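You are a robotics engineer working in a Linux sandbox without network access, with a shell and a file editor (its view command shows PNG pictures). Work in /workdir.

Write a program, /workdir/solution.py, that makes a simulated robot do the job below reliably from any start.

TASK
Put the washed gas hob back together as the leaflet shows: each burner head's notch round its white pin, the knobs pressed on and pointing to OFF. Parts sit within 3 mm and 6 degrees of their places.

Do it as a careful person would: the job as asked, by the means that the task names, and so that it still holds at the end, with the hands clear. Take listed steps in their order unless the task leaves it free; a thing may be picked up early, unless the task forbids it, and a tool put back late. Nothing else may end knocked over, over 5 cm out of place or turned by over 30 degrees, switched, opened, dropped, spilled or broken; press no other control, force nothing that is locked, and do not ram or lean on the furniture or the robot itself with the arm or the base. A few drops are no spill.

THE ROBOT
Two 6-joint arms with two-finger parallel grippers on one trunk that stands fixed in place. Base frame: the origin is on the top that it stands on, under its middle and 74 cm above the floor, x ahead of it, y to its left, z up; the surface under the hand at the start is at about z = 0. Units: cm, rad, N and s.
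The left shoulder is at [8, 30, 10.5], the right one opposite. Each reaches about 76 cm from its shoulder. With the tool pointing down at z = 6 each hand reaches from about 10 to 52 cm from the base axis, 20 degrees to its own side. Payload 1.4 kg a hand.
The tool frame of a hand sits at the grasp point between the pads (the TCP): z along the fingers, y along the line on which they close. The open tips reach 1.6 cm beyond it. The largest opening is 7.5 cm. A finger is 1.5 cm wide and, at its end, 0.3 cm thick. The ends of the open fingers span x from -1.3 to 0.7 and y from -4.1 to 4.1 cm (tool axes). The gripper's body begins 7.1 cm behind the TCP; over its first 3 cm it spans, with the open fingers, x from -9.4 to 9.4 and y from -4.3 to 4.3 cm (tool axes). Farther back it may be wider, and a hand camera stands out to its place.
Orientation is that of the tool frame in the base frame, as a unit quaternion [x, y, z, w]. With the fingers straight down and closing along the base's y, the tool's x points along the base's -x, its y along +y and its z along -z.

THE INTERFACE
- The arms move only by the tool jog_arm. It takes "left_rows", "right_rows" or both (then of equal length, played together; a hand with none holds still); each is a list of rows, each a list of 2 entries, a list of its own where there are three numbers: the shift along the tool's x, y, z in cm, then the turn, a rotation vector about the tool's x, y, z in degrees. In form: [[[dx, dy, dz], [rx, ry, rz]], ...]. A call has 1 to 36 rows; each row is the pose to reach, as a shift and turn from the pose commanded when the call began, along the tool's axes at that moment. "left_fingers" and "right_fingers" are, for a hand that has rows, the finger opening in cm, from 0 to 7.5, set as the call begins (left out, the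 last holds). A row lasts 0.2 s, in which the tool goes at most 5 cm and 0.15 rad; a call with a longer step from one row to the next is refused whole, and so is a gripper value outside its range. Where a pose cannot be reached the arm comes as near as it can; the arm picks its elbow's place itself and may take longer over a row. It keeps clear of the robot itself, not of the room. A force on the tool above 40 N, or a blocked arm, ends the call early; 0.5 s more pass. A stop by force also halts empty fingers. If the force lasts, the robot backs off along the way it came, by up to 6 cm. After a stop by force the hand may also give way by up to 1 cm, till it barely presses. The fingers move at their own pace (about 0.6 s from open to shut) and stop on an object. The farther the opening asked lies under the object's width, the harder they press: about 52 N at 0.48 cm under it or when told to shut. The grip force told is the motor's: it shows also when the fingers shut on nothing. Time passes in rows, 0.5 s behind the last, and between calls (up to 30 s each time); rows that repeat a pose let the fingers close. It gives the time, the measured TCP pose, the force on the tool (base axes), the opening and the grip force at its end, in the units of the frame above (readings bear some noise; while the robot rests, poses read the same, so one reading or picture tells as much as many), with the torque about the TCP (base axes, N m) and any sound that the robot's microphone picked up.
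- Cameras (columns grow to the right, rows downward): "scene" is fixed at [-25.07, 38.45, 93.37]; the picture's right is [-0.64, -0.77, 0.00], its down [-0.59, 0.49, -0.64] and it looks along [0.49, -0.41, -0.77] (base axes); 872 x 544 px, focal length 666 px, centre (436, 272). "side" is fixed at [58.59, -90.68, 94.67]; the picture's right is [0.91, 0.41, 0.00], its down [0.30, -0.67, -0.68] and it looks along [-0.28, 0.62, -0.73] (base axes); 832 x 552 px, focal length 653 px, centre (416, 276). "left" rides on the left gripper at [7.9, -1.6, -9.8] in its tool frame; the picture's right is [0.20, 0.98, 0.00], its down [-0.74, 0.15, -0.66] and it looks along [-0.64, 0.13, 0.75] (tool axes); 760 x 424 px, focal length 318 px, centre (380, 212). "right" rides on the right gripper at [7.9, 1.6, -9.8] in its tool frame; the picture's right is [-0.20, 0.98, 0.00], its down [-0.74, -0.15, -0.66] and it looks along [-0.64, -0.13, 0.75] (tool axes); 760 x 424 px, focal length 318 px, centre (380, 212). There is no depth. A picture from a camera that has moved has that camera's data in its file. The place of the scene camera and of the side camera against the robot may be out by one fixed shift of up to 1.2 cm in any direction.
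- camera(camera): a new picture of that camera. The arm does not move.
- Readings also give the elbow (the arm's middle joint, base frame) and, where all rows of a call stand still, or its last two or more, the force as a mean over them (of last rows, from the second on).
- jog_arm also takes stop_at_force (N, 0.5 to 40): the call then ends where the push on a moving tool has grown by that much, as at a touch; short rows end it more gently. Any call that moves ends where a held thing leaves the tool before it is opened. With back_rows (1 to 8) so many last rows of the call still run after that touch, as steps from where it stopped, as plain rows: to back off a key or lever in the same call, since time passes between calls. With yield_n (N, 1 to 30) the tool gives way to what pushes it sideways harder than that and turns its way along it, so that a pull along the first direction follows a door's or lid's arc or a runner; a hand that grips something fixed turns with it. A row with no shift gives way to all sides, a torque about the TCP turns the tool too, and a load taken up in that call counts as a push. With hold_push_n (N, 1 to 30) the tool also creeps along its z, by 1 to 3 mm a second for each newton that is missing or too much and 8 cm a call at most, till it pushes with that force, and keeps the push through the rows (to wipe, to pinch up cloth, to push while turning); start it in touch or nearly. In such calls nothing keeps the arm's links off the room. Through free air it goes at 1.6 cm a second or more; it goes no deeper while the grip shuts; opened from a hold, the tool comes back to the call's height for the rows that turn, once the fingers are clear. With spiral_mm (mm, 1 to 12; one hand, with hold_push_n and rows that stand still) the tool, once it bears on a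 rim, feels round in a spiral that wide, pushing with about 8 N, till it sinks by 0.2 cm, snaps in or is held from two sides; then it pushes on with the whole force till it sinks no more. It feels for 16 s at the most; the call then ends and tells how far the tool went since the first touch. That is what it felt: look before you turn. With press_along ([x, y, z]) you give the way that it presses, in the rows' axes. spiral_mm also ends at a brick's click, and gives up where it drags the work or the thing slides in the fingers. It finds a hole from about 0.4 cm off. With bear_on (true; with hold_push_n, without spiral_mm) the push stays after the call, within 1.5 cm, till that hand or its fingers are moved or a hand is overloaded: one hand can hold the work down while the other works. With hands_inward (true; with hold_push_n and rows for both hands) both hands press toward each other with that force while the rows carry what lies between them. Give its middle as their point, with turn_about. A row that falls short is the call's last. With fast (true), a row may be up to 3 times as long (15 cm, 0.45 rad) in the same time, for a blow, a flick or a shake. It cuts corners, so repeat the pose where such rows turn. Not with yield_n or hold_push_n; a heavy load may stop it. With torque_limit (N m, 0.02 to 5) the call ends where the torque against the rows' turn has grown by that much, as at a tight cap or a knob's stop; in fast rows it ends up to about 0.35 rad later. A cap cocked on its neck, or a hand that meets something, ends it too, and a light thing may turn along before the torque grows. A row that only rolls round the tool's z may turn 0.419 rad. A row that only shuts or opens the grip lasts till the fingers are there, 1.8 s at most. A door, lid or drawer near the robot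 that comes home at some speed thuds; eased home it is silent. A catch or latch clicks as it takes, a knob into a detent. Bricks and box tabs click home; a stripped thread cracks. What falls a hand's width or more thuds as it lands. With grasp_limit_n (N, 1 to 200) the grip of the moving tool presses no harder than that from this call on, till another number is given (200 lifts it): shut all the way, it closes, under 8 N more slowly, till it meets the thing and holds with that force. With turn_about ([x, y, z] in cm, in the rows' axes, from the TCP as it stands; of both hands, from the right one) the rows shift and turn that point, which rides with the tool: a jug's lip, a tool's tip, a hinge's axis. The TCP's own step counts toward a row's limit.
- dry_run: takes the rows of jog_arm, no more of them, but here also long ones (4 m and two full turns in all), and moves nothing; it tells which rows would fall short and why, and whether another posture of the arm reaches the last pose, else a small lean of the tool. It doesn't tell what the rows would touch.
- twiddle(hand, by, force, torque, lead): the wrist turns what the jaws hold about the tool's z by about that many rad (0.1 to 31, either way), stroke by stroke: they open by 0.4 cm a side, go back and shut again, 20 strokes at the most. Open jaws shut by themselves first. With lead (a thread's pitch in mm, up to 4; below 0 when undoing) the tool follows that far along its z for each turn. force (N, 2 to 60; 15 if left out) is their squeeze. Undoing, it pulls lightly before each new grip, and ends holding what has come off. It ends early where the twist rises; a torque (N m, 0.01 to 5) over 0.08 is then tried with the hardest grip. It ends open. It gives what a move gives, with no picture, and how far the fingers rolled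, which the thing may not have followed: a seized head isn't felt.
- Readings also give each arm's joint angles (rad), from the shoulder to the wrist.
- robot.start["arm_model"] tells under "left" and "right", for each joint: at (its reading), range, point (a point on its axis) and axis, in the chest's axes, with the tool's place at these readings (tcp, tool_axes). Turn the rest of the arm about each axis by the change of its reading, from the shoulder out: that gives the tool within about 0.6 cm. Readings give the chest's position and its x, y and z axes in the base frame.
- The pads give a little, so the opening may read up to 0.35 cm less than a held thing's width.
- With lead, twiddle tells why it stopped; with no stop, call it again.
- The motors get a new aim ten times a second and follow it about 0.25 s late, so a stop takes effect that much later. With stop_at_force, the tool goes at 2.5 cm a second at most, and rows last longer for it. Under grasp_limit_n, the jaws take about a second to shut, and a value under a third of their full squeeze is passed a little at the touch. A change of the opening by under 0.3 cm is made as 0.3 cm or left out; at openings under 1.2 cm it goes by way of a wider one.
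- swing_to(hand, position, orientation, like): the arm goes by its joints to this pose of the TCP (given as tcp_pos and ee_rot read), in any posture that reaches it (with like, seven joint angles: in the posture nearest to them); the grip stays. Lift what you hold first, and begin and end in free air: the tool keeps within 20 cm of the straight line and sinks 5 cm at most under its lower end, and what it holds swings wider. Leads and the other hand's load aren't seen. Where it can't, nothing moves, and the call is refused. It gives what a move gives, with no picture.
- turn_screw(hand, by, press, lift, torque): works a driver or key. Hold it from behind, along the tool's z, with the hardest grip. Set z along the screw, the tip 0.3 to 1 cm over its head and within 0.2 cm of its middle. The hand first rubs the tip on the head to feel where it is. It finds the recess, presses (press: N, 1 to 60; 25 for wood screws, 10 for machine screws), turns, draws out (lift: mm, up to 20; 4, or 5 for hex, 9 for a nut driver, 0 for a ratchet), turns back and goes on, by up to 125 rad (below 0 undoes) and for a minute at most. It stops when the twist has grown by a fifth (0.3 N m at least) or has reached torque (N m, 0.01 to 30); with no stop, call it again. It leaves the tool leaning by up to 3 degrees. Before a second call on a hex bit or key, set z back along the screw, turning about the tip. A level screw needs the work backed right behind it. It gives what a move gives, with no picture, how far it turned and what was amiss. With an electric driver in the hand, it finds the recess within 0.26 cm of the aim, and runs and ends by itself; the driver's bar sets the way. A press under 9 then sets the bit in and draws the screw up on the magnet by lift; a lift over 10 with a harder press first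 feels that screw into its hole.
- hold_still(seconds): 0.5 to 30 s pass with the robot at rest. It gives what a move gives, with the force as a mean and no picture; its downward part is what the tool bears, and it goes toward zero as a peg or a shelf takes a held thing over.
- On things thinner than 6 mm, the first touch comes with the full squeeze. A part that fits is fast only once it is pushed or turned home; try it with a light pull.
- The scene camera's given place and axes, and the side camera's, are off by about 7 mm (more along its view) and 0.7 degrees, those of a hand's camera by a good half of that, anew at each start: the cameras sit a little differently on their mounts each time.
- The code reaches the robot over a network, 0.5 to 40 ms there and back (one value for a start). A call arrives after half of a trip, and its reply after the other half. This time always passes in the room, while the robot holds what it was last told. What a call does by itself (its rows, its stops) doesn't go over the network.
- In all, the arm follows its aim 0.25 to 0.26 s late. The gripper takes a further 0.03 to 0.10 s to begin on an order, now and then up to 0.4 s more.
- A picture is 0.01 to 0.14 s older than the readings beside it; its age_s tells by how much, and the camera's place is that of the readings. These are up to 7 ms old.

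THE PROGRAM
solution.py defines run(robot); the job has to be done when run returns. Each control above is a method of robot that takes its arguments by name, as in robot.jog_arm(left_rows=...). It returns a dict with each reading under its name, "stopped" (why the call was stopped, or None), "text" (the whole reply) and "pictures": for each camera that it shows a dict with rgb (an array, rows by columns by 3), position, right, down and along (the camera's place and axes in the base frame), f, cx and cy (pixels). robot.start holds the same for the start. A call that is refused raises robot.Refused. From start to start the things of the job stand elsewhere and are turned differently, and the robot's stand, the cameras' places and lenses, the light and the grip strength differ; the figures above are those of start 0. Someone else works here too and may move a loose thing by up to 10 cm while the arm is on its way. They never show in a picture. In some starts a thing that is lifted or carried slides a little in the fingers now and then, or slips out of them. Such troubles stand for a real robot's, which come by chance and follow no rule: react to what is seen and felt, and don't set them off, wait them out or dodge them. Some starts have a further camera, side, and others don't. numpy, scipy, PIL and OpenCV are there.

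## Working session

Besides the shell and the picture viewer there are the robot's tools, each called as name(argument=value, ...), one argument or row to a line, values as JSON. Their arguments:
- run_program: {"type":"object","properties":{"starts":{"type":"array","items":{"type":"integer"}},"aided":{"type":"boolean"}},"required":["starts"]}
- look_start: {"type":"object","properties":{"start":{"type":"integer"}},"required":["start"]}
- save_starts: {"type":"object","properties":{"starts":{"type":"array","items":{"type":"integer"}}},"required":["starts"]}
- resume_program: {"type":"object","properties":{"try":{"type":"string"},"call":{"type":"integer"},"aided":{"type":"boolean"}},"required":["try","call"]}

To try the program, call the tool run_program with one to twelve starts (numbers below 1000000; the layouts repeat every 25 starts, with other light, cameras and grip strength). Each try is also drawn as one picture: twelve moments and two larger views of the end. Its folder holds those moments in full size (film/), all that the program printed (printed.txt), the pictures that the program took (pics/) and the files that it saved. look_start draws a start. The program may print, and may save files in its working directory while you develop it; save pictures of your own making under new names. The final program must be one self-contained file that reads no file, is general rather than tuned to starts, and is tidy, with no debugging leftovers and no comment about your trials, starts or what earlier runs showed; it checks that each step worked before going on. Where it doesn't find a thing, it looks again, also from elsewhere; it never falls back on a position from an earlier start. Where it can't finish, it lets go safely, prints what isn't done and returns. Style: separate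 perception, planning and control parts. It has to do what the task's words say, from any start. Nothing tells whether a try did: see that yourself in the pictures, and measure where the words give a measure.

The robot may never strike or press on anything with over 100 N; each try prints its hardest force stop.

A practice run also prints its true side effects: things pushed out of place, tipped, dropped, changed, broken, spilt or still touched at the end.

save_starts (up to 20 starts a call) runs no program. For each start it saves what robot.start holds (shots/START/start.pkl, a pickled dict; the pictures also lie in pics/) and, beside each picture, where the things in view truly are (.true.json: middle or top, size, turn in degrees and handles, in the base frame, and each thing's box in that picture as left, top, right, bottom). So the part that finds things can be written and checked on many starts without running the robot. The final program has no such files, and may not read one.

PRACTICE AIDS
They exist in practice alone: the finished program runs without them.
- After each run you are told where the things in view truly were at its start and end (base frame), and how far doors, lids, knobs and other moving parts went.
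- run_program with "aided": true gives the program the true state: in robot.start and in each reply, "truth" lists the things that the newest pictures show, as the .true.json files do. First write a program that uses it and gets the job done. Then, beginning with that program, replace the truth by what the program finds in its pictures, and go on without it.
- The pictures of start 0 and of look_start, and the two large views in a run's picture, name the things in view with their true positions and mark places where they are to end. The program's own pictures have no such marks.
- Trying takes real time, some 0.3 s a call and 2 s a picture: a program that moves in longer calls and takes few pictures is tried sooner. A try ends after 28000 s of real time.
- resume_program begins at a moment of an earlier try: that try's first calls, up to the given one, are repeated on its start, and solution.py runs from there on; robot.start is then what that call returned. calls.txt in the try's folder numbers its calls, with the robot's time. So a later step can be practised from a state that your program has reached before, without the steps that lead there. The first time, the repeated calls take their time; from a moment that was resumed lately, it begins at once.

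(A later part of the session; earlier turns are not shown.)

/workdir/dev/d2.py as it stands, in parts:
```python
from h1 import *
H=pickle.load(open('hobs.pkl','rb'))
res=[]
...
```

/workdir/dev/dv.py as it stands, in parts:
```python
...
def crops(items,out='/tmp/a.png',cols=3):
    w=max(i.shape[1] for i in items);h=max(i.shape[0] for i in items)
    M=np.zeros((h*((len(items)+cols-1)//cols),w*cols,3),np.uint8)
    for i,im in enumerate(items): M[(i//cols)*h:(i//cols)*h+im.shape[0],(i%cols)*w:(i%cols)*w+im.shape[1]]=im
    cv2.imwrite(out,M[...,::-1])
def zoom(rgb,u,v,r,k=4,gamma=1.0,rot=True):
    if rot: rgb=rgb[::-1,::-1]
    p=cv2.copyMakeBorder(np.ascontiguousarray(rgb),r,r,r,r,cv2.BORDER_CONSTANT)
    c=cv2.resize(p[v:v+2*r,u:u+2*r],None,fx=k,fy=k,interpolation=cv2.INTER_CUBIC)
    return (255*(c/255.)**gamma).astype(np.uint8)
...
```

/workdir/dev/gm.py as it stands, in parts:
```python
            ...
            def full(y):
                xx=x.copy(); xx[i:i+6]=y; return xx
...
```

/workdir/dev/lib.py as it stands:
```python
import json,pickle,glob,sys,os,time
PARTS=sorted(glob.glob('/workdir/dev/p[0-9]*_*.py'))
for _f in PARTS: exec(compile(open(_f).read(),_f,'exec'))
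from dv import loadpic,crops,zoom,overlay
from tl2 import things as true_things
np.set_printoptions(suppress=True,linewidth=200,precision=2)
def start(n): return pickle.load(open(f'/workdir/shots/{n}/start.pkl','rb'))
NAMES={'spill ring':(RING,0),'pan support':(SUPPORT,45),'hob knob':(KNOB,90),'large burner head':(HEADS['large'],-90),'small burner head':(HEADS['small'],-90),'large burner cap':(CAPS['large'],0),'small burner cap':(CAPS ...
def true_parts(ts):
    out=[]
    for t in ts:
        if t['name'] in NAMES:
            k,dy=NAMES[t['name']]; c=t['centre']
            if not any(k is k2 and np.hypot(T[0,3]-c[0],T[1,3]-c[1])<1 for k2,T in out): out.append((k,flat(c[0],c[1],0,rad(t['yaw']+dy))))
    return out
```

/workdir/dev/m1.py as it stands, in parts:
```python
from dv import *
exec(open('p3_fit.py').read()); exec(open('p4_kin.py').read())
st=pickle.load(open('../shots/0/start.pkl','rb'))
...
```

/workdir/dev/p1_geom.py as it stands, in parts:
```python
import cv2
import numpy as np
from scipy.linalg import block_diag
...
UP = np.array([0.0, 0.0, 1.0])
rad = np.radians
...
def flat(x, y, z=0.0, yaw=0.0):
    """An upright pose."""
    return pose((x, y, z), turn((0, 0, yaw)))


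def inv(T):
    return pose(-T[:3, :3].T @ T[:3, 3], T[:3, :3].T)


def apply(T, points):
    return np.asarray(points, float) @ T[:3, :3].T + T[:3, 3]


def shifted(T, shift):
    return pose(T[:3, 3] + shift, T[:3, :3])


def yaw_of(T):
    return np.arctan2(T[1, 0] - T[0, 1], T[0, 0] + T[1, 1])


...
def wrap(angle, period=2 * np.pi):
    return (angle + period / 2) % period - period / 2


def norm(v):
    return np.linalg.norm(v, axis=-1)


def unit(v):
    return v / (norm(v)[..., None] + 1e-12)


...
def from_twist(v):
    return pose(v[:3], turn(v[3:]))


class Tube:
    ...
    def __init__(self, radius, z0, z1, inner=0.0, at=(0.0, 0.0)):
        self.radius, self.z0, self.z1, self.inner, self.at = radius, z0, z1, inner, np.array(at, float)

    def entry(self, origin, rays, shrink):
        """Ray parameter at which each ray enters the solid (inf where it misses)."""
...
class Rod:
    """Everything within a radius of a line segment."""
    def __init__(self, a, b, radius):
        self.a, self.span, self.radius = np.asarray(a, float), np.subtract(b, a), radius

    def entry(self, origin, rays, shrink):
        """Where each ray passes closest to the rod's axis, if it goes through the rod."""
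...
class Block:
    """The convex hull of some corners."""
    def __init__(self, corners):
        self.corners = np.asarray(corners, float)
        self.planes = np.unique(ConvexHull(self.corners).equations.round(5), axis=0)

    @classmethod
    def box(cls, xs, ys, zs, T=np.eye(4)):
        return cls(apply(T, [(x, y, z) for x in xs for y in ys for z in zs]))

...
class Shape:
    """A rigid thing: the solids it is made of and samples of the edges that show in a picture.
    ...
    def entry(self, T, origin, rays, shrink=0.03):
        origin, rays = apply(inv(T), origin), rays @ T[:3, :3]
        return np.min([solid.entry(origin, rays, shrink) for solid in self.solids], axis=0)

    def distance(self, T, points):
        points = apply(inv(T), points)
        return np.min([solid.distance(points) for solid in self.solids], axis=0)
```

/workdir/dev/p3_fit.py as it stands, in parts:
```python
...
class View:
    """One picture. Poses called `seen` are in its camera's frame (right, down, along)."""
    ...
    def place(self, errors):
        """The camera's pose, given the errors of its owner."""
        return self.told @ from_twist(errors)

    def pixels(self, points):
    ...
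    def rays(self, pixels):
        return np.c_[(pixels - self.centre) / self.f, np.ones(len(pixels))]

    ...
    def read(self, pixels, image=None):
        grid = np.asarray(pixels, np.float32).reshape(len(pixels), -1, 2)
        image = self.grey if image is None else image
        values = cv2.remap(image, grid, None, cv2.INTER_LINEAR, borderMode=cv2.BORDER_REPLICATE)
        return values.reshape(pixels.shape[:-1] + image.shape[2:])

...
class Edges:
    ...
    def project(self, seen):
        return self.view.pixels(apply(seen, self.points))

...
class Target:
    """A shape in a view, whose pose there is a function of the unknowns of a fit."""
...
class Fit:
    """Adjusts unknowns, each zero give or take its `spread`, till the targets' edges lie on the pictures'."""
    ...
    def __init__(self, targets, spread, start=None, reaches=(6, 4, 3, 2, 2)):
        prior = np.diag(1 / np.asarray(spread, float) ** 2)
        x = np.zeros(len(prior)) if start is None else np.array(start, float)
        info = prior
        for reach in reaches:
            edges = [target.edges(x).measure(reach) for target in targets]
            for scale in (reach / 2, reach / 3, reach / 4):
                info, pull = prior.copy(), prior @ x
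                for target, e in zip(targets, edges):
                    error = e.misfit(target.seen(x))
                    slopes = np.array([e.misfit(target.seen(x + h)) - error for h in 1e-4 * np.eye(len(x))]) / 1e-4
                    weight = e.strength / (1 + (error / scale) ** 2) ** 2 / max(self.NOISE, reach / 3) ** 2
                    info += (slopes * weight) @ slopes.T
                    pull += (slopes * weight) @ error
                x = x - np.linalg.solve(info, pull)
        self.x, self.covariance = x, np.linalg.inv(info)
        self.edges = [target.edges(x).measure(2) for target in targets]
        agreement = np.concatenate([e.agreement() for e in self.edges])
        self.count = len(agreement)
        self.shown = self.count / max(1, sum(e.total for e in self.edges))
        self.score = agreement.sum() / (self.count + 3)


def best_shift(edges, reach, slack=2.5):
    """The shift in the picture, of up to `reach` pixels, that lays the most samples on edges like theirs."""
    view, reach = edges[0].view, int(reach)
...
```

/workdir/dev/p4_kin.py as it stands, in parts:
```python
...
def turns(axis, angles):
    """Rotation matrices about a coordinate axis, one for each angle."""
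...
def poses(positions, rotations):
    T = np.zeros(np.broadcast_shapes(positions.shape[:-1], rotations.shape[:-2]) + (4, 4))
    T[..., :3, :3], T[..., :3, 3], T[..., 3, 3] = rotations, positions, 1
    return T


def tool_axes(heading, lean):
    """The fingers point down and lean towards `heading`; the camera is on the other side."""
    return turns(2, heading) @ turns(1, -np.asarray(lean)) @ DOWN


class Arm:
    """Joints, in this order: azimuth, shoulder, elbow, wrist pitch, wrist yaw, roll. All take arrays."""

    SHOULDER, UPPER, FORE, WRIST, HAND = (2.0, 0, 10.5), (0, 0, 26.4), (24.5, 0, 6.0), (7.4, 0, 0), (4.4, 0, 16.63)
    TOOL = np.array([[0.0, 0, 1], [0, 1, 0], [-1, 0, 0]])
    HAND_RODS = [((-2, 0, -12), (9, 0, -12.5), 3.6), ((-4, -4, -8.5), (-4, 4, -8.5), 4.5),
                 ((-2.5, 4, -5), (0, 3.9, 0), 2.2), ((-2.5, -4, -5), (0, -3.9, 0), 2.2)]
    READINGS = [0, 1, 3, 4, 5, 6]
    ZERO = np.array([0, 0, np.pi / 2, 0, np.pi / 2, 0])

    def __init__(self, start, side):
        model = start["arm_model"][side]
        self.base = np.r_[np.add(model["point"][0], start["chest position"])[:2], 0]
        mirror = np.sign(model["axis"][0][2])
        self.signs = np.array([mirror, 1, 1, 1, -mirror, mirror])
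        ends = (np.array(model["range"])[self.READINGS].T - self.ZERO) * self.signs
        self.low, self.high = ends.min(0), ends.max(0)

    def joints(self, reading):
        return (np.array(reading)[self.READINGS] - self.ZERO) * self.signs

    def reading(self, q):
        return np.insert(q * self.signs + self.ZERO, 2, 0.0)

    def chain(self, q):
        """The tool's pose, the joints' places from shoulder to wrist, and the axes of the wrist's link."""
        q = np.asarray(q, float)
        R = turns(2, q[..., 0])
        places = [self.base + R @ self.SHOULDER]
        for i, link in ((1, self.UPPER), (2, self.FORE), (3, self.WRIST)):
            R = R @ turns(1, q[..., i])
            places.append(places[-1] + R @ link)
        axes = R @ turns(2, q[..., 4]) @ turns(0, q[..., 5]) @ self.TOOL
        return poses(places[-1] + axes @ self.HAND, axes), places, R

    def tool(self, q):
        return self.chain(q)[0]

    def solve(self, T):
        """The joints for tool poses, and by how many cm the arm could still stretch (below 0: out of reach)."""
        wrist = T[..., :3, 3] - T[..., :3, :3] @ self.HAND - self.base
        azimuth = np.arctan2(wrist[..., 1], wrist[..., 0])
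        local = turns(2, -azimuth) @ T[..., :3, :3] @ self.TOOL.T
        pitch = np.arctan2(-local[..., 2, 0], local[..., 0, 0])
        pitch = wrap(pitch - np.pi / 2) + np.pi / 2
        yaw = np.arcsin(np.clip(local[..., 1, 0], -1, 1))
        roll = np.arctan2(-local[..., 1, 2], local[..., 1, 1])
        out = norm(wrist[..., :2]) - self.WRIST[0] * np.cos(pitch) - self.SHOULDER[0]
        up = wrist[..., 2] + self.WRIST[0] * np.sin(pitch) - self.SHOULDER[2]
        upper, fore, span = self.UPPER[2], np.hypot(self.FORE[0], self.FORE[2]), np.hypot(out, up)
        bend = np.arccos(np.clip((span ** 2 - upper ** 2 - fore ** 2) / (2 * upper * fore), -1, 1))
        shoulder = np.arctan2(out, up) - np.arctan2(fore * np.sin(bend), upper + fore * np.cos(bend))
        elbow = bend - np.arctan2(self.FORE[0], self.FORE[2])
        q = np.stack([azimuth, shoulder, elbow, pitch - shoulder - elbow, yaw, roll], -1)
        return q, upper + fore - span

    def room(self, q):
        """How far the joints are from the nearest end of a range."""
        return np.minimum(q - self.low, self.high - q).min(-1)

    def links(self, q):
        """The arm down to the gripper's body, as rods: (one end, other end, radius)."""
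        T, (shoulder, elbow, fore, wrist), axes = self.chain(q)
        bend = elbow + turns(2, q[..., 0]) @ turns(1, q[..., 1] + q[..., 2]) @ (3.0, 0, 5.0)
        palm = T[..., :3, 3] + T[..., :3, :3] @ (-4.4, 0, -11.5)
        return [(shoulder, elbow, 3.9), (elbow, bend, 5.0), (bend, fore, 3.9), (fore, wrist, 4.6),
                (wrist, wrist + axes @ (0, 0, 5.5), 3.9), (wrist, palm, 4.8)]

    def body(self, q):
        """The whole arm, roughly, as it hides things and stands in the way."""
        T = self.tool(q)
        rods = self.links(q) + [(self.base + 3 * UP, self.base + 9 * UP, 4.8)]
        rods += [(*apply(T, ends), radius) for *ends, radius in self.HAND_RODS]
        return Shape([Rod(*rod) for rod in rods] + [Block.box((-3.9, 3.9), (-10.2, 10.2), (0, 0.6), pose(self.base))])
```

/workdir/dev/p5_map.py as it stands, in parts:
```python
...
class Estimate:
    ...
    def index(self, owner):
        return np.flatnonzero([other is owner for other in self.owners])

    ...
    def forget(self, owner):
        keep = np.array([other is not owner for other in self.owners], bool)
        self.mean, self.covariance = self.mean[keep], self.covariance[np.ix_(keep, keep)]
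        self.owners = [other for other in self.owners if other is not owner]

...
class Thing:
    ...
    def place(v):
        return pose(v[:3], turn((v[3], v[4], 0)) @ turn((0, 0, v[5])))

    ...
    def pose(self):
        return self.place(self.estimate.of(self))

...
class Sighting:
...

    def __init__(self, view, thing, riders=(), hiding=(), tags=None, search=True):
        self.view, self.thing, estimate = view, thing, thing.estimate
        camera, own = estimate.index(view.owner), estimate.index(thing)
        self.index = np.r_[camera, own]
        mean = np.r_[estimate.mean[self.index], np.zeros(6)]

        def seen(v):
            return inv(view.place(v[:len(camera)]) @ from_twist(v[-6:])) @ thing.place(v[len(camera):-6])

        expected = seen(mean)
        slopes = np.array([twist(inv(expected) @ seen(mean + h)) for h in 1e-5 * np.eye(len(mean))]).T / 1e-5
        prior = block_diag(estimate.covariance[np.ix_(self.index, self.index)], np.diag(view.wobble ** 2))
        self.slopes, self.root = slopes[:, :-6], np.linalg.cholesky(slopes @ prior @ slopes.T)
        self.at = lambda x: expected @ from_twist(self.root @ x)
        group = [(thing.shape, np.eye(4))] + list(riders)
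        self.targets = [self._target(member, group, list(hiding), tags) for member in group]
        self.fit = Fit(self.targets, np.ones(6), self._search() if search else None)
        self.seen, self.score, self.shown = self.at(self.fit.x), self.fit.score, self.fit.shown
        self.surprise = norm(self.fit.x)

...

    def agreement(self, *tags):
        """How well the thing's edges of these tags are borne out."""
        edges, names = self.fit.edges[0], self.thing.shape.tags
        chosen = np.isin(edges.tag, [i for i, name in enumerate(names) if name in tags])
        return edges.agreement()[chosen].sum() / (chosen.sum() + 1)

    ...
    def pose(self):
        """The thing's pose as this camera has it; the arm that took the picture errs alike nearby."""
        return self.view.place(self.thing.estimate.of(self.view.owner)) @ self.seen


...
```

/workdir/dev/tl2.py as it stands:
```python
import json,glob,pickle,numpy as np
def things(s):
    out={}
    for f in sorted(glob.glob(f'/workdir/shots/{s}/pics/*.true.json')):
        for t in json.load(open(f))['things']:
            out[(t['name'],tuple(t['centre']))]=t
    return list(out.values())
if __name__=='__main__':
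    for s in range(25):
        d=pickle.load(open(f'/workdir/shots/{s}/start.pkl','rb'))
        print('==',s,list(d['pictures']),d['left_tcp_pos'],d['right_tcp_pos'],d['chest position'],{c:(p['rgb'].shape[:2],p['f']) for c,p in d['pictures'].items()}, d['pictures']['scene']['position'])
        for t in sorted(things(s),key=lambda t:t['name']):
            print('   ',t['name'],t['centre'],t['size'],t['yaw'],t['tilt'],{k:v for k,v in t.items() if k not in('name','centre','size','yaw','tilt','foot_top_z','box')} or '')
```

```bash
cd /workdir/dev; python3 - <<'E'
import re
# ---- geometry: bounds for the broad phase
s=open('p1_geom.py').read()
s=s.replace("import cv2\n","import copy\nimport itertools\n\nimport cv2\n",1)
open('p1_geom.py','w').write(s)

s=open('p4_kin.py').read()
a=s.index('class Arm:')
s=s[:a]+'''class Arm:
    """Joints, in this order: azimuth, shoulder, elbow, wrist pitch, wrist yaw, roll. All methods take arrays."""

    SHOULDER, UPPER, FORE, WRIST, HAND = (2.0, 0, 10.5), (0, 0, 26.4), (24.5, 0, 6.0), (7.4, 0, 0), (4.4, 0, 16.63)
    TOOL = np.array([[0.0, 0, 1], [0, 1, 0], [-1, 0, 0]])
    HAND_RODS = [((-2, 0, -12), (9, 0, -12.5), 3.6), ((-4, -4, -8.5), (-4, 4, -8.5), 4.5),
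                 ((-2.5, 4, -5), (0, 3.9, 0), 2.2), ((-2.5, -4, -5), (0, -3.9, 0), 2.2)]
    READINGS = [0, 1, 3, 4, 5, 6]
    ZERO = np.array([0, 0, np.pi / 2, 0, np.pi / 2, 0])

    def __init__(self, start, side):
        model = start["arm_model"][side]
        self.base = np.r_[np.add(model["point"][0], start["chest position"])[:2].round(1), 0]
        self.offsets = np.zeros(6)
        mirror = np.sign(model["axis"][0][2])
        self.signs = np.array([mirror, 1, 1, 1, -mirror, mirror])
        ends = (np.array(model["range"])[self.READINGS].T - self.ZERO) * self.signs
        self.low, self.high = ends.min(0), ends.max(0)

    def erring(self, errors):
        """The arm as it truly is, given the errors of its six joints and of its place."""
        arm = copy.copy(self)
        arm.offsets, arm.base = errors[:6], self.base + errors[6:]
        return arm

    def joints(self, reading):
        return (np.array(reading)[self.READINGS] - self.ZERO) * self.signs

    def reading(self, q):
        return np.insert(q * self.signs + self.ZERO, 2, 0.0)

    def chain(self, q):
        """The tool's pose, the joints' places from shoulder to wrist, and the axes of the wrist's link."""
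        q = np.asarray(q, float) + self.offsets
        R = turns(2, q[..., 0])
        places = [self.base + R @ self.SHOULDER]
        for i, link in ((1, self.UPPER), (2, self.FORE), (3, self.WRIST)):
            R = R @ turns(1, q[..., i])
            places.append(places[-1] + R @ link)
        axes = R @ turns(2, q[..., 4]) @ turns(0, q[..., 5]) @ self.TOOL
        return poses(places[-1] + axes @ self.HAND, axes), places, R

    def tool(self, q):
        return self.chain(q)[0]

    def bend(self, out, up):
        """Shoulder and elbow that put the forearm's end so far from the shoulder, and the stretch then left."""
        upper, fore, span = self.UPPER[2], np.hypot(self.FORE[0], self.FORE[2]), np.hypot(out, up)
        bend = np.arccos(np.clip((span ** 2 - upper ** 2 - fore ** 2) / (2 * upper * fore), -1, 1))
        shoulder = np.arctan2(out, up) - np.arctan2(fore * np.sin(bend), upper + fore * np.cos(bend))
        return shoulder, bend - np.arctan2(self.FORE[0], self.FORE[2]), upper + fore - span

    def solve(self, T):
        """The joints for tool poses, and by how many cm the arm could still stretch (below 0: out of reach)."""
        wrist = T[..., :3, 3] - T[..., :3, :3] @ self.HAND - self.base
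        azimuth = np.arctan2(wrist[..., 1], wrist[..., 0])
        local = turns(2, -azimuth) @ T[..., :3, :3] @ self.TOOL.T
        pitch = wrap(np.arctan2(-local[..., 2, 0], local[..., 0, 0]) - np.pi / 2) + np.pi / 2
        yaw = np.arcsin(np.clip(local[..., 1, 0], -1, 1))
        roll = np.arctan2(-local[..., 1, 2], local[..., 1, 1])
        shoulder, elbow, stretch = self.bend(norm(wrist[..., :2]) - self.WRIST[0] * np.cos(pitch) - self.SHOULDER[0],
                                             wrist[..., 2] + self.WRIST[0] * np.sin(pitch) - self.SHOULDER[2])
        return np.stack([azimuth, shoulder, elbow, pitch - shoulder - elbow, yaw, roll], -1) - self.offsets, stretch

    def room(self, q):
        """How far the joints are from the nearest end of a range."""
        return np.minimum(q - self.low, self.high - q).min(-1)

    def links(self, q):
        """The arm down to the gripper's body, as rods: (one end, other end, radius)."""
        T, (shoulder, elbow, fore, wrist), axes = self.chain(q)
        bend = elbow + turns(2, q[..., 0]) @ turns(1, q[..., 1] + q[..., 2]) @ (3.0, 0, 5.0)
        palm = T[..., :3, 3] + T[..., :3, :3] @ (-4.4, 0, -11.5)
        return [(shoulder, elbow, 3.9), (elbow, bend, 5.0), (bend, fore, 3.9), (fore, wrist, 4.6),
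                (wrist, wrist + axes @ (0, 0, 5.5), 3.9), (wrist, palm, 4.8)]

    def body(self, q, whole=True):
        """The arm as it hides things and stands in the way; if not whole, then only up to the elbow."""
        rods = [(self.base + 3 * UP, self.base + 9 * UP, 4.8)] + self.links(q)
        rods += [(*apply(self.tool(q), ends), radius) for *ends, radius in self.HAND_RODS]
        plate = Block.box((-3.9, 3.9), (-10.2, 10.2), (0, 0.6), pose(self.base))
        return Shape([plate] + [Rod(*rod) for rod in (rods if whole else rods[:2])])


'''
open('p4_kin.py','w').write(s)

s=open('p3_fit.py').read()
s=s.replace('''        return self.told @ from_twist(errors)
''','''        return self.told @ from_twist(errors) if len(errors) else self.told

    def pinned(self, camera):
        """The same view, with its camera's pose taken as known."""
        view = View.__new__(View)
        view.__dict__.update(self.__dict__, owner=None, told=camera, wobble=np.full(6, 1e-4))
        return view
''')
open('p3_fit.py','w').write(s)

s=open('p5_map.py').read()
s=s.replace("[other is owner for other","[other == owner for other").replace("other is not owner","other != owner")
a=s.index("        self.fit = Fit(self.targets"); b=s.index("    def agreement(self, *tags)")
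s=s[:a]+'''        self.fit = self._search() if search else Fit(self.targets, np.ones(6))
        self.seen, self.score, self.shown = self.at(self.fit.x), self.fit.score, self.fit.shown
        self.surprise = norm(self.fit.x)

    def _target(self, member, group, hiding, tags):
        def others(x):
            return [(other[0], self.at(x) @ other[1]) for other in group if other is not member] + hiding

        return Target(self.view, member[0], lambda x: self.at(x) @ member[1], others, tags)

    def _search(self):
        """Fits from the expected pose and then from others, each first shifted about in the picture."""
        draws, fits = np.random.default_rng(0).normal(size=(12, 6)), []
        for start in np.r_[np.zeros((1, 6)), draws]:
            edges = [target.edges(start) for target in self.targets]
            if sum(len(e.at) for e in edges) < 8:
                return Fit(self.targets, np.ones(6), start, reaches=(2,)) if not fits else max(fits, key=Fit.merit)
            at = [np.concatenate([e.project(target.seen(start + h)) for target, e in zip(self.targets, edges)])
                  for h in np.r_[np.zeros((1, 6)), 0.01 * np.eye(6)]]
            moves = (np.array(at[1:]) - at[0]) / 0.01
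            shifts = moves.mean(1)
            warp = np.sqrt(np.square(moves - shifts[:, None]).sum((0, 2)).mean())
            shift = best_shift(edges, np.clip(3 * np.linalg.norm(shifts, 2), 4, 90) + norm(start @ shifts))
            start = start + shifts @ np.linalg.solve(shifts.T @ shifts + np.eye(2), shift)
            fits.append(Fit(self.targets, np.ones(6), start, (9, 6, 4, 3, 2, 2) if warp > 3 else (5, 3, 2, 2)))
            if fits[-1].score > self.GOOD or len(fits) > warp:
                break
        return max(fits, key=Fit.merit)

'''+s[b:]
s=s.replace('''    def __init__(self, view, thing, riders=(), hiding=(), tags=None, search=True):''','''    GOOD = 0.74

    def __init__(self, view, thing, riders=(), hiding=(), tags=None, search=True):''')
open('p5_map.py','w').write(s)
s=open('p3_fit.py').read()
s=s.replace('''        self.score = agreement.sum() / (self.count + 3)
''','''        self.score = agreement.sum() / (self.count + 3)

    def merit(self):
        return self.score - 0.002 * self.x @ self.x
''')
open('p3_fit.py','w').write(s)
E
cat > p6_plan.py <<'E'
# ======================================================================================
# Planning: clearances, paths, grasps and places to look from
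# ======================================================================================

LEAFLET = Shape([Block([(x, y, z) for y in (-31, 29) for x, z in ((12.5, -5), (36, -5), (36, 22), (29, 22))])])
WALL = Shape([Block.box((35, 60), (-150, 150), (-5, 90)), Block.box((27, 60), (-150, 150), (11, 90))])
TALLEST = 6.3


def finger_spheres(opening):
    """Spheres (x, y, z, radius) in the tool's frame that outline both fingers."""
    levels, rows = np.array(FINGER_LEVELS[::-1]), []
    for z in (FINGER_TIP - 0.13, 0.2, -1.4, -3.3, -5.3):
        back, front, outer = (np.interp(z, levels[:, 0], levels[:, k]) for k in (1, 2, 4))
        rows += [(x, sign * (opening / 2 + outer - 0.13), z, 0.13)
                 for x in np.linspace(back + 0.13, front - 0.13, 3) for sign in (1, -1)]
    return np.array(rows)


def load_spheres(kind, held):
    """Spheres in the tool's frame that outline a held part."""
    a = np.linspace(0, 2 * np.pi, 16, endpoint=False)
    low = {"head": HEAD_BOTTOM, "cap": CAP_BOTTOM}.get(kind.family, 0)
    rings = ((kind.radius, low), (kind.radius, kind.height), (kind.radius / 2, 0))
    points = np.concatenate([np.c_[r * np.cos(a), r * np.sin(a), 0 * a + z] for r, z in rings])
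    return np.c_[apply(held, points), np.zeros(len(points))]


class Planner:
    """Plans for one arm among obstacles, each a shape with its pose."""

    PALM_SPHERES = np.array([(x, y, -9.4, 3.0) for x in (-7, -2) for y in (-3.5, 0, 3.5)]
                            + [(8.5, 1.2, -10.8, 3.1), (8.5, -1.2, -10.8, 3.1), (4, 0, -13, 2.4)])
    # The robot refuses poses in which these come too close to its own base, upper arm or mast.
    GUARDS = np.array([(0, 3.9, 0.6, 0.8), (0, -3.9, 0.6, 0.8), (-3, 4.4, -5.5, 3.9), (-3, -4.4, -5.5, 3.9),
                       (-4.4, 0, -10, 8.3), (8.5, 2, -11.8, 2.1), (8.5, -2, -11.8, 2.1)])
    MAST_GUARDS = [Rod((0, 0, 0), (0, 0, 3), 5.45), Rod((0, 0, 4), (-6.5, 0, 34), 1.2)]
    MARGIN = 2.0

    def __init__(self, arm, obstacles, opening=7.5, load=None):
        self.arm, self.obstacles = arm, obstacles
        self.spheres = np.r_[finger_spheres(opening), self.PALM_SPHERES]
        self.load = np.zeros((0, 4)) if load is None else load_spheres(*load)

    @staticmethod
    def carried(T, spheres):
        return T[..., None, :3, 3] + spheres[:, :3] @ np.swapaxes(T[..., :3, :3], -1, -2)

    def distance(self, points):
        """From each point to the nearest obstacle or the table."""
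        return np.min([points[..., 2]] + [shape.distance(T, points) for shape, T in self.obstacles], axis=0)

    def clearances(self, q):
        """How far the arm and its load stay from the obstacles, from the table and from the robot itself."""
        T, (shoulder, elbow, _, _), _ = self.arm.chain(q)
        spheres = np.r_[self.spheres, self.load]
        links = [(a + s * (b - a), radius) for a, b, radius in self.arm.links(q) for s in (0.5, 1)]
        points = np.concatenate([self.carried(T, spheres), np.stack([p for p, _ in links], -2)], -2)
        radii = np.r_[spheres[:, 3], [radius for _, radius in links]]
        guards = np.r_[self.GUARDS, self.load - (0, 0, 0, 1.0)]
        near, upper = self.carried(T, guards), (elbow - shoulder)[..., None, :]
        along = np.clip(((near - shoulder[..., None, :]) * upper).sum(-1) / self.arm.UPPER[2] ** 2, 0, 1)
        own = [norm(near - shoulder[..., None, :] - along[..., None] * upper) - 3.9]
        own += [rod.distance(near) for rod in [Rod(self.arm.base, self.arm.base + 8 * UP, 6.1)] + self.MAST_GUARDS]
        return ((self.distance(points) - radii).min(-1), (points[..., 2] - radii).min(-1),
                (np.min(own, axis=0) - guards[:, 3]).min(-1))

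    def rate(self, T, least=0.12):
        """What it costs to hold the tool at these poses: more the tighter it gets, and inf if it can't be done."""
        q, stretch = self.arm.solve(T)
        room = self.arm.room(q)
        able = (stretch > 0.7) & (room > 0.06)
        cost = np.full(able.shape, np.inf)
        if able.any():
            clear, height, own = self.clearances(q[able])
            clear = np.where(clear < height - 1e-6, clear, np.maximum(clear, 3))
            soft = 2 * np.exp(-clear / 0.6) + 2 * np.exp(-own / 1.0) + 2 * np.exp(-room[able] / 0.1)
            soft += 3 * np.exp(-stretch[able] / 2.5) + 0.05 * np.square(q[able][:, 4:]).sum(1)
            cost[able] = np.where((clear > least) & (height > 0.05) & (own > 0.3), soft, np.inf)
        return cost

    def _vias(self, start, goal):
        """Raised postures at the start's azimuth, at the goal's and halfway, each with what it costs."""
        groups = []
        for like in (start, goal, (start + goal) / 2):
            group = []
            for out, up in itertools.product((12, 18, 24, 30, 36), (21, 25, 29, 33, 38)):
                shoulder, elbow, stretch = self.arm.bend(out, up)
                pitch = like[1:4].sum() - shoulder - elbow
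                q = np.r_[like[0], shoulder, elbow, min(pitch, self.arm.high[3] - 0.1), like[4:]]
                if stretch > 2 and self.arm.room(q) > 0.05:
                    group.append((q, 0.02 * up + 2 * (pitch - q[3])))
            groups.append(group)
        return groups

    def path(self, start, goal):
        """Postures to pass through in straight joint moves, or None. It keeps low, yet above whatever may lie about."""
        ends = np.array([start, goal])
        tips, (clear, height, own) = self.arm.tool(ends)[:, :3, 3], self.clearances(ends)
        checked = {}

        def free(a, b):
            key = (a.tobytes(), b.tobytes())
            if key not in checked:
                q = np.linspace(a, b, int(np.abs(b - a).max() / 0.035) + 2)
                offsets = self.arm.tool(q)[:, None, :3, 3] - tips
                away, aside = norm(offsets), np.maximum(norm(offsets[..., :2]) - 3, 0)
                needs = (np.minimum(self.MARGIN, (clear - 0.2 + 0.15 * away).min(1)),
                         np.minimum(TALLEST + 1, (height - 0.5 + 0.35 * aside).min(1)),
                         np.minimum(1.2, (own - 0.3 + 0.1 * away).min(1)))
                checked[key] = all(np.all(have >= need) for have, need in zip(self.clearances(q), needs))
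            return checked[key]

        near, far, middle = self._vias(start, goal)
        routes = [[]] + [[via] for via in near + far + middle] + [[a, b] for a in near for b in far]

        def cost(route):
            steps = np.diff([start] + [q for q, _ in route] + [goal], axis=0)
            return norm(steps * (1, 1, 1, 0.4, 0.3, 0.2)).sum() + sum(extra for _, extra in route)

        for route in sorted(routes, key=cost):
            postures = [start] + [q for q, _ in route] + [goal]
            legs = list(zip(postures, postures[1:]))
            if all(free(*leg) for leg in [legs[0], legs[-1]] + legs):
                return postures[1:]
        return None

    def lookouts(self):
        """Postures from which the hand's camera overlooks the table."""
        grid = itertools.product(range(-135, 136, 15), (17, 23, 30, 37, 45), (12, 17, 24), (-15, 0, 15, 30), range(-90, 91, 45))
        azimuth, out, z, lean, aside = np.array(list(grid), float).T
        at = self.arm.base + np.c_[out * np.cos(rad(azimuth)), out * np.sin(rad(azimuth)), z]
        q, stretch = self.arm.solve(poses(at, tool_axes(rad(azimuth + aside), rad(lean))))
        q = q[(stretch > 3) & (self.arm.room(q) > 0.12)]
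        clear, height, own = self.clearances(q)
        return q[(clear > 3.5) & (height > TALLEST + 3) & (own > 2)]


def prospect(cameras, points):
    """How well each of these hand camera poses shows each point, from 0 to 1, fingers allowed for."""
    sight = points - cameras[:, None, :3, 3]
    right, down, along = np.moveaxis(sight @ cameras[:, :3, :3], -1, 0)
    framed = (np.abs(right) < along) & (down > -0.58 * along) & (down < 0.55 * along)
    framed &= (down < 0.03 * along) | (np.abs(right) > 0.6 * along)
    return framed * np.clip((-sight[..., 2] / norm(sight) - 0.35) / 0.3, 0, 1) * np.minimum(1, 30 / norm(sight))


class Hold:
    """A way to hold a part: the tool's pose in the part's frame, and what speaks against it.

    The fingers shut across `heading` on the upright line through `at`, and reach down to the height `tip`.
    """

    def __init__(self, at, heading, lean, tip, width, opening, cost):
        axes = tool_axes(heading, rad(lean))
        corners = np.array([(x, 0, FINGER_TIP) for x in FINGER_LEVELS[0][1:3]]) @ axes.T
        contact = axes @ (0.07 + 0.35 * np.clip(lean / 20, -1, 1), 0, FINGER_TIP)
        self.tool = pose((at[0] - contact[0], at[1] - contact[1], tip - corners[:, 2].min()), axes)
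        self.width, self.opening, self.cost = width, opening, cost + ((lean - 5) / 28) ** 2


def holds(kind):
    leans, family, R = range(-25, 41, 5), kind.family, kind.radius
    if family == "ring":
        return [Hold((0, side * (R - 0.12)), 0, lean, 0.55, 0.24, 2.2, 0) for side in (1, -1) for lean in leans]
    if family == "cap":
        return [Hold((0, 0), 0, lean, 0.55, 2 * R, min(7.5, 2 * R + 2), 0) for lean in leans]
    if family == "head":
        return [Hold((0, 0), rad(180 + aside + back), lean, 1.35, 2 * R, min(7.5, 2 * R + 2), (aside / 70) ** 2 + back / 180)
                for aside in range(-56, 57, 8) for back in (0, 180) for lean in leans]
    if family == "knob":
        return ([Hold((0, 0), heading, lean, 1.55, 0.92, 3.0, 0) for heading in (0, np.pi) for lean in leans]
                + [Hold((0, 0), rad(heading), lean, 0.4, 3.45, 5.6, 3) for heading in range(0, 360, 15) for lean in leans])
    return [Hold((out, 0), rad(back + askew), lean, 4.85, 0.73, 2.8, (out - 3.2) / 2 + abs(askew) / 4 + (back == 0) / 4)
            for out in (3.2, 5.2) for back in (0, 180) for askew in (0, -12, 12, -24, 24) for lean in range(-25, 61, 5)]


def symmetries(kind):
    """The turns about its axis that leave a part as it is."""
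    return poses(np.zeros(3), turns(2, np.arange(0, 2 * np.pi - 1e-6, kind.period or rad(10))))


HOLDS = {kind: holds(kind) for kind in KINDS}


def rate_holds(arm, obstacles, kind, T, rise, chosen=None):
    """For each hold of a part at T: the least cost of it there and `rise` above, and the part's pose that gives it."""
    options, frames = HOLDS[kind], T @ symmetries(kind)
    chosen = np.ones(len(options), bool) if chosen is None else chosen
    costs = np.full((len(options), len(frames)), np.inf)
    for opening in {hold.opening for hold in options}:
        rows = np.flatnonzero(chosen & [hold.opening == opening for hold in options])
        if len(rows):
            planner = Planner(arm, obstacles, opening)
            tools = frames @ np.array([options[i].tool for i in rows])[:, None]
            raised = poses(tools[..., :3, 3] + rise * UP, tools[..., :3, :3])
            costs[rows] = planner.rate(tools) + planner.rate(raised)
    return costs.min(1), frames[costs.argmin(1)]


E
python3 - <<'E'
s=open('/workdir/dev/p1_geom.py').read()
s=s.replace('''        points = apply(inv(T), points)
        return np.min([solid.distance(points) for solid in self.solids], axis=0)
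''','''        """From each point to the shape; beyond a hand's width it is only a lower bound."""
        points = apply(inv(T), points)
        low, high = np.min([s.bounds[0] for s in self.solids], 0), np.max([s.bounds[1] for s in self.solids], 0)
        distance = np.maximum(low - points, points - high).max(-1)
        near = distance < 9
        if near.any():
            distance[near] = np.min([solid.distance(points[near]) for solid in self.solids], axis=0)
        return distance
''')
s=s.replace("self.inner, self.at = radius, z0, z1, inner, np.array(at, float)\n","self.inner, self.at = radius, z0, z1, inner, np.array(at, float)\n        self.bounds = np.r_[self.at - radius, z0], np.r_[self.at + radius, z1]\n")
s=s.replace("np.subtract(b, a), radius\n","np.subtract(b, a), radius\n        self.bounds = np.minimum(a, b) - radius, np.maximum(a, b) + radius\n")
s=s.replace("round(5), axis=0)\n","round(5), axis=0)\n        self.bounds = self.corners.min(0), self.corners.max(0)\n")
s=s.replace('''        return np.min([solid.entry(origin, rays, shrink) for solid in self.solids], axis=0)
''','''        return np.min([solid.entry(origin, rays, shrink) for solid in self.solids], axis=0)
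''')
open('/workdir/dev/p1_geom.py','w').write(s)
E
cat > g2.py <<'E'
from lib import *
H=pickle.load(open('hobs.pkl','rb'))
SE={'ring':(0,4.4),'head':(1.15,2.2),'cap':(3.11,1.8),'support':(0,5.8),'knob':(0,2.8)}
for n in range(25):
    st=start(n); P=H[n][0]; tp=true_parts(true_things(n)); arms={s:Arm(st,s) for s in('left','right')}
    out=[]; t=time.time()
    for i,(k,T) in enumerate(tp):
        order=['ring','head','cap','support','knob']
        obs=[(HOB.shape,P),(LEAFLET,P),(WALL,P),(MAST,np.eye(4))]+[(k2.shape,T2) for j,(k2,T2) in enumerate(tp) if j!=i and order.index(k2.family)>=order.index(k.family)]
        z,rise=SE[k.family]
        ats=SPINDLES if k is KNOB else [BURNERS[k.name.split()[0]]] if k.count==1 else BURNERS.values()
        best={}
        for s,a in arms.items():
            o=obs+[(arms['left' if s=='right' else 'right'].body(np.array([0,-.5,.5,1.2,0,0]),False),np.eye(4))]
            base=np.array([h.cost for h in HOLDS[k]])
            c,_=rate_holds(a,o,k,T,5)
            d=min((base+c+rate_holds(a,o,k,P@flat(*at,z,{'head':np.pi,'support':np.pi/4}.get(k.family,0)),rise,np.isfinite(c))[0]).min() for at in ats)
            best[s]=(d,(base+c).min())
        d=min(b[0] for b in best.values()); p=min(b[1] for b in best.values())
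        out.append(f"{k.name.split()[0][0]}{k.family[0]}:{d:.1f}" if d<4 else f"[{k.name.split()[0][0]}{k.family[0]}:{d:.1f}/{p:.1f}]")
    print(n,' '.join(out),f"{time.time()-t:.1f}s")
E
python3 g2.py
```

```text
0 sr:1.3 lh:2.2 lc:0.9 ps:2.2 sr:1.0 sh:1.5 sc:1.2 ps:0.7 [kk:5.2/2.6] [kk:5.1/3.8] 2.1s
1 sr:1.9 lh:1.9 lc:0.5 ps:2.1 sr:2.6 sh:1.0 sc:1.4 ps:1.1 kk:0.6 [kk:7.4/2.6] 1.3s
2 sr:1.3 lh:2.7 lc:0.7 ps:2.1 sr:0.9 sh:3.1 sc:1.2 ps:2.0 kk:2.4 [kk:5.9/4.7] 1.6s
3 sr:2.7 lh:3.1 lc:0.5 ps:3.1 sr:0.9 sh:3.2 sc:0.4 ps:2.2 kk:0.4 [kk:4.9/2.6] 1.7s
4 sr:1.3 lh:0.3 lc:0.2 ps:3.3 sr:1.0 sh:0.3 sc:0.3 ps:3.7 kk:0.9 [kk:inf/6.2] 1.9s
5 sr:1.7 lh:2.6 lc:0.4 ps:2.9 sr:1.0 sh:0.5 sc:0.4 [ps:4.7/4.4] kk:3.4 kk:0.4 1.4s
6 sr:1.2 lh:2.8 lc:0.5 ps:2.8 sr:1.0 sh:0.5 sc:0.4 ps:1.4 kk:0.5 kk:0.3 1.6s
7 sr:1.2 lh:2.7 lc:0.4 ps:2.3 sr:1.0 sh:0.7 sc:0.4 ps:1.0 kk:0.9 [kk:inf/inf] 1.5s
8 sr:1.2 lh:2.2 lc:0.6 ps:2.2 sr:1.0 sh:0.6 sc:0.8 [ps:4.2/4.2] kk:0.7 kk:1.6 1.3s
9 sr:1.0 lh:0.9 lc:0.6 ps:0.8 sr:1.3 sh:2.6 [sc:6.1/3.4] ps:3.3 kk:0.8 [kk:4.1/0.1] 1.6s
10 sr:1.3 lh:1.7 lc:1.7 ps:3.0 sr:1.0 sh:0.7 sc:0.4 ps:1.1 kk:1.5 kk:1.6 1.5s
11 sr:1.8 lh:0.8 lc:2.3 ps:3.5 sr:1.0 [sh:4.3/1.7] sc:0.4 ps:1.1 kk:0.6 [kk:4.3/0.1] 1.3s
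12 sr:1.2 lh:2.7 lc:0.6 ps:2.2 sr:1.9 sh:1.6 sc:0.3 ps:1.4 kk:1.2 [kk:4.3/0.3] 1.7s
13 sr:1.6 [lh:inf/2.3] lc:0.7 ps:2.3 sr:0.9 sh:1.1 sc:2.6 ps:0.6 kk:4.0 [kk:5.1/4.0] 1.4s
14 sr:1.2 lh:0.6 lc:0.5 ps:2.5 sr:2.0 [sh:inf/inf] sc:0.2 ps:0.9 [kk:4.7/1.8] kk:0.8 1.3s
15 sr:2.8 lh:1.7 lc:0.5 ps:2.1 sr:1.0 sh:0.8 sc:0.3 ps:1.0 kk:0.8 kk:0.9 1.1s
16 sr:1.0 [lh:inf/inf] lc:0.5 ps:1.6 sr:1.2 [sh:inf/3.5] sc:2.0 [ps:11.3/10.8] kk:0.5 kk:0.3 1.4s
17 sr:1.5 lh:0.6 lc:0.6 [ps:11.2/10.7] sr:0.9 [sh:4.2/0.5] sc:1.9 [ps:4.9/2.5] kk:1.5 kk:0.7 1.2s
18 sr:2.3 lh:0.9 lc:1.1 [ps:5.4/4.8] sr:1.0 sh:1.3 sc:0.4 ps:3.1 kk:0.5 [kk:inf/inf] 1.1s
19 sr:1.1 lh:1.9 lc:0.7 ps:2.8 sr:1.1 sh:2.5 sc:0.6 ps:2.8 kk:0.5 [kk:4.4/1.2] 1.4s
20 sr:1.3 lh:2.8 lc:0.6 ps:2.1 sr:1.0 sc:1.3 ps:1.5 kk:1.0 [kk:4.6/0.6] 1.3s
21 sr:1.1 lh:1.5 lc:0.6 ps:2.1 sr:1.0 sh:0.5 sc:1.1 ps:2.2 kk:2.0 [kk:5.9/4.5] 1.4s
22 sr:1.0 lh:0.4 lc:0.4 ps:3.9 sr:1.1 sh:1.0 sc:1.4 ps:1.1 kk:0.5 [kk:4.6/0.6] 1.5s
23 sr:1.1 lh:1.0 lc:0.4 ps:1.6 sr:0.9 sh:1.3 sc:0.4 ps:1.1 kk:0.7 kk:1.4 1.8s
24 sr:1.5 lh:1.4 lc:0.5 ps:2.2 sr:1.0 sh:0.5 sc:0.4 ps:1.2 kk:2.3 kk:0.5 1.4s
```

```bash
cd /workdir/dev; cat > g3.py <<'E'
from lib import *
H=pickle.load(open('hobs.pkl','rb'))
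for n,name in ((7,'knob'),(14,'small burner head'),(16,'large burner head'),(18,'knob'),(4,'knob')):
    st=start(n); P=H[n][0]; tp=true_parts(true_things(n)); arms={s:Arm(st,s) for s in('left','right')}
    for i,(k,T) in enumerate(tp):
        if k.name!=name: continue
        obs=[(HOB.shape,P),(LEAFLET,P),(WALL,P),(MAST,np.eye(4))]
        s,a=min(arms.items(),key=lambda x:norm(x[1].base-T[:3,3]))
        d=T[:3,3]-a.base
        if norm(d)>20 and n!=16: continue
        print(n,name,T[:2,3],'r %.1f az %.0f yaw %.0f'%(norm(d),np.degrees(np.arctan2(d[1],d[0])),np.degrees(yaw_of(T))),'hobframe',apply(inv(P),T[:3,3])[:2])
        for rise in (0,2.5,5):
            rows=[]
            for h in HOLDS[k]:
                pl=Planner(a,obs,h.opening); q,sl=a.solve(shifted(T@h.tool,rise*UP))
                c,ht,own=pl.clearances(q); rows.append((min(c-.12,own-.3,(a.room(q)-.06)*10,sl),c,own,a.room(q),h.cost,q))
            r=max(rows,key=lambda r:r[0]); print('   ',rise,np.array(r[:5]),r[5])
print(a.low,a.high)
E
python3 g3.py
```

```text
7 knob [ 6.5 14.4] r 15.6 az -88 yaw 122 hobframe [-31.74  40.5 ]
    0 [1.39 1.55 1.69 0.5  0.29] [-1.37 -0.05  0.74  1.04 -0.06 -0.36]
    2.5 [2.8  2.92 3.5  0.54 3.03] [-1.62 -0.43  0.9   1.   -0.14  0.96]
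    5 [3.58 5.42 3.88 0.43 3.03] [-1.62 -0.45  0.81  1.11 -0.14  0.96]
7 knob [ 24.2 -33.6] r 18.6 az -11 yaw 75 hobframe [-14.15  -7.54]
    0 [-0.22 -0.1   4.16  0.05  1.56] [-0.6  -0.11  0.81  1.15  0.65 -2.01]
    2.5 [0.42 0.54 0.83 0.66 3.03] [-0.18 -0.29  0.81  0.87  0.03 -0.18]
    5 [1.49 1.61 4.96 0.25 0.8 ] [-0.45 -0.28  0.68  1.28  0.51 -1.79]
14 small burner head [ 16.4 -30.4] r 10.4 az -2 yaw 130 hobframe [-16.83  -4.41]
    0 [-0.35 -0.23  0.05  0.48  0.14] [-0.38 -0.42  1.    1.06  0.05  0.63]
    2.5 [0.32 0.75 0.62 0.34 0.3 ] [-0.43 -0.36  0.89  1.19  0.1   0.57]
    5 [0.82 1.49 1.12 0.27 0.03] [-0.28 -0.53  0.84  1.27  0.    0.59]
16 large burner head [17.6 37.9] r 14.0 az 34 yaw 78 hobframe [21.09 45.25]
    0 [-0.31  0.07 -0.01  0.49  0.84] [ 0.01 -0.32  0.99  1.02  0.23  1.08]
    2.5 [-0.07  0.06  0.23  0.46  1.8 ] [ 0.3  -0.76  1.02  1.03  0.45 -1.  ]
    5 [0.64 1.01 0.94 0.38 2.15] [ 0.17 -0.78  0.95  1.15  0.56 -1.12]
18 knob [12.3 45.1] r 16.4 az 67 yaw 115 hobframe [-25.99   6.16]
    0 [1.47 1.59 2.26 0.45 0.51] [ 1.01 -0.56  1.03  0.85  0.36 -0.95]
    2.5 [3.78 4.05 4.1  0.44 0.13] [ 1.39 -0.18  0.72  1.1  -0.05 -0.62]
    5 [3.99 5.43 4.44 0.46 3.13] [ 1.18 -0.46  0.81  1.08 -0.22  0.99]
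18 knob [24.1 30.3] r 18.1 az 1 yaw -25 hobframe [-14.17  -8.62]
    0 [-0.31 -0.19  0.2   0.56  0.13] [ 0.02 -0.38  0.93  0.78 -0.11  0.44]
    2.5 [0.32 0.44 1.05 0.64 0.13] [ 0.02 -0.41  0.84  0.9  -0.11  0.44]
    5 [1.46 1.58 2.01 0.53 0.13] [ 0.02 -0.42  0.75  1.01 -0.11  0.44]
4 knob [15.1 25.2] r 10.3 az -28 yaw 54 hobframe [-18.2   -8.78]
    0 [-0.32  0.4  -0.02  0.46  3.13] [-0.82 -0.4   1.03  1.01  0.05  0.6 ]
    2.5 [0.11 2.02 0.41 0.4  3.13] [-0.16 -0.43  0.94  1.14 -0.05 -0.58]
    5 [0.45 2.8  0.75 0.29 3.13] [-0.16 -0.46  0.85  1.25 -0.05 -0.58]
[-3.02 -1.54 -1.54 -1.54 -1.54 -2.06] [2.58 2.06 1.48 1.54 1.54 2.06]
```

```bash
cd /workdir/dev; python3 - <<'E'
from lib import *
st=start(0)
a=zoom(st['pictures']['scene']['rgb'],70,190,60,4,rot=False); b=zoom(st['pictures']['side']['rgb'],740,150,60,4,rot=False)
crops([a,b],cols=2)
E
```

```text
(no output)
```

View /tmp/a.png

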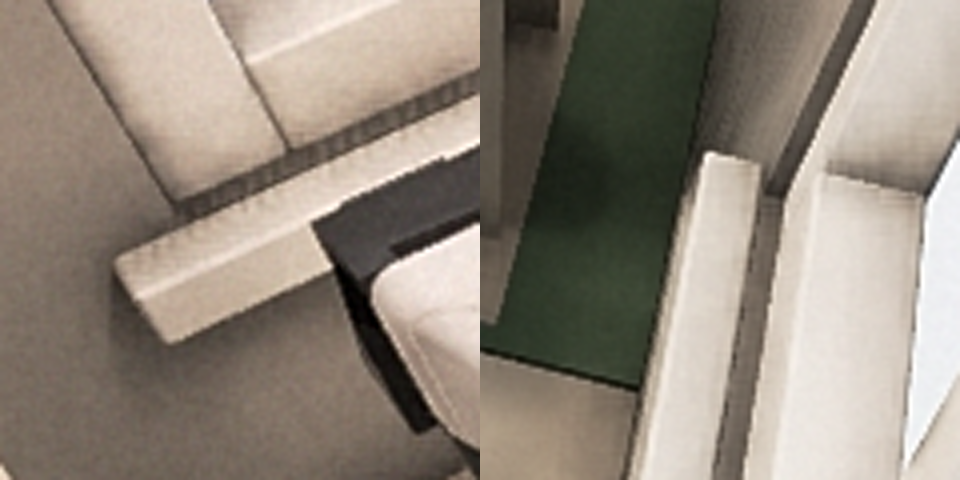

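```bash
cd /workdir/dev; python3 - <<'E'
from lib import *
st=start(0); P,cams=pickle.load(open('hobs.pkl','rb'))[0]
vs=[View(st['pictures'][c]) for c in('scene','side')]
for a,b in (((43.75,204.5),(737,128)),((38.3,195.8),(749.5,130.8)),((51.8,216.3),(729.5,141))):
    A=np.zeros((3,3));y=np.zeros(3)
    for v,C,p in zip(vs,cams,(a,b)):
        d=unit(C[:3,:3]@v.rays(np.array([p])-.5)[0]); M=np.eye(3)-np.outer(d,d); A+=M; y+=M@C[:3,3]
    print(apply(inv(P),np.linalg.solve(A,y)))
E
```

```text
[34.23 59.01 12.53]
[36.63 58.96 12.58]
[34.   58.85  9.64]
```

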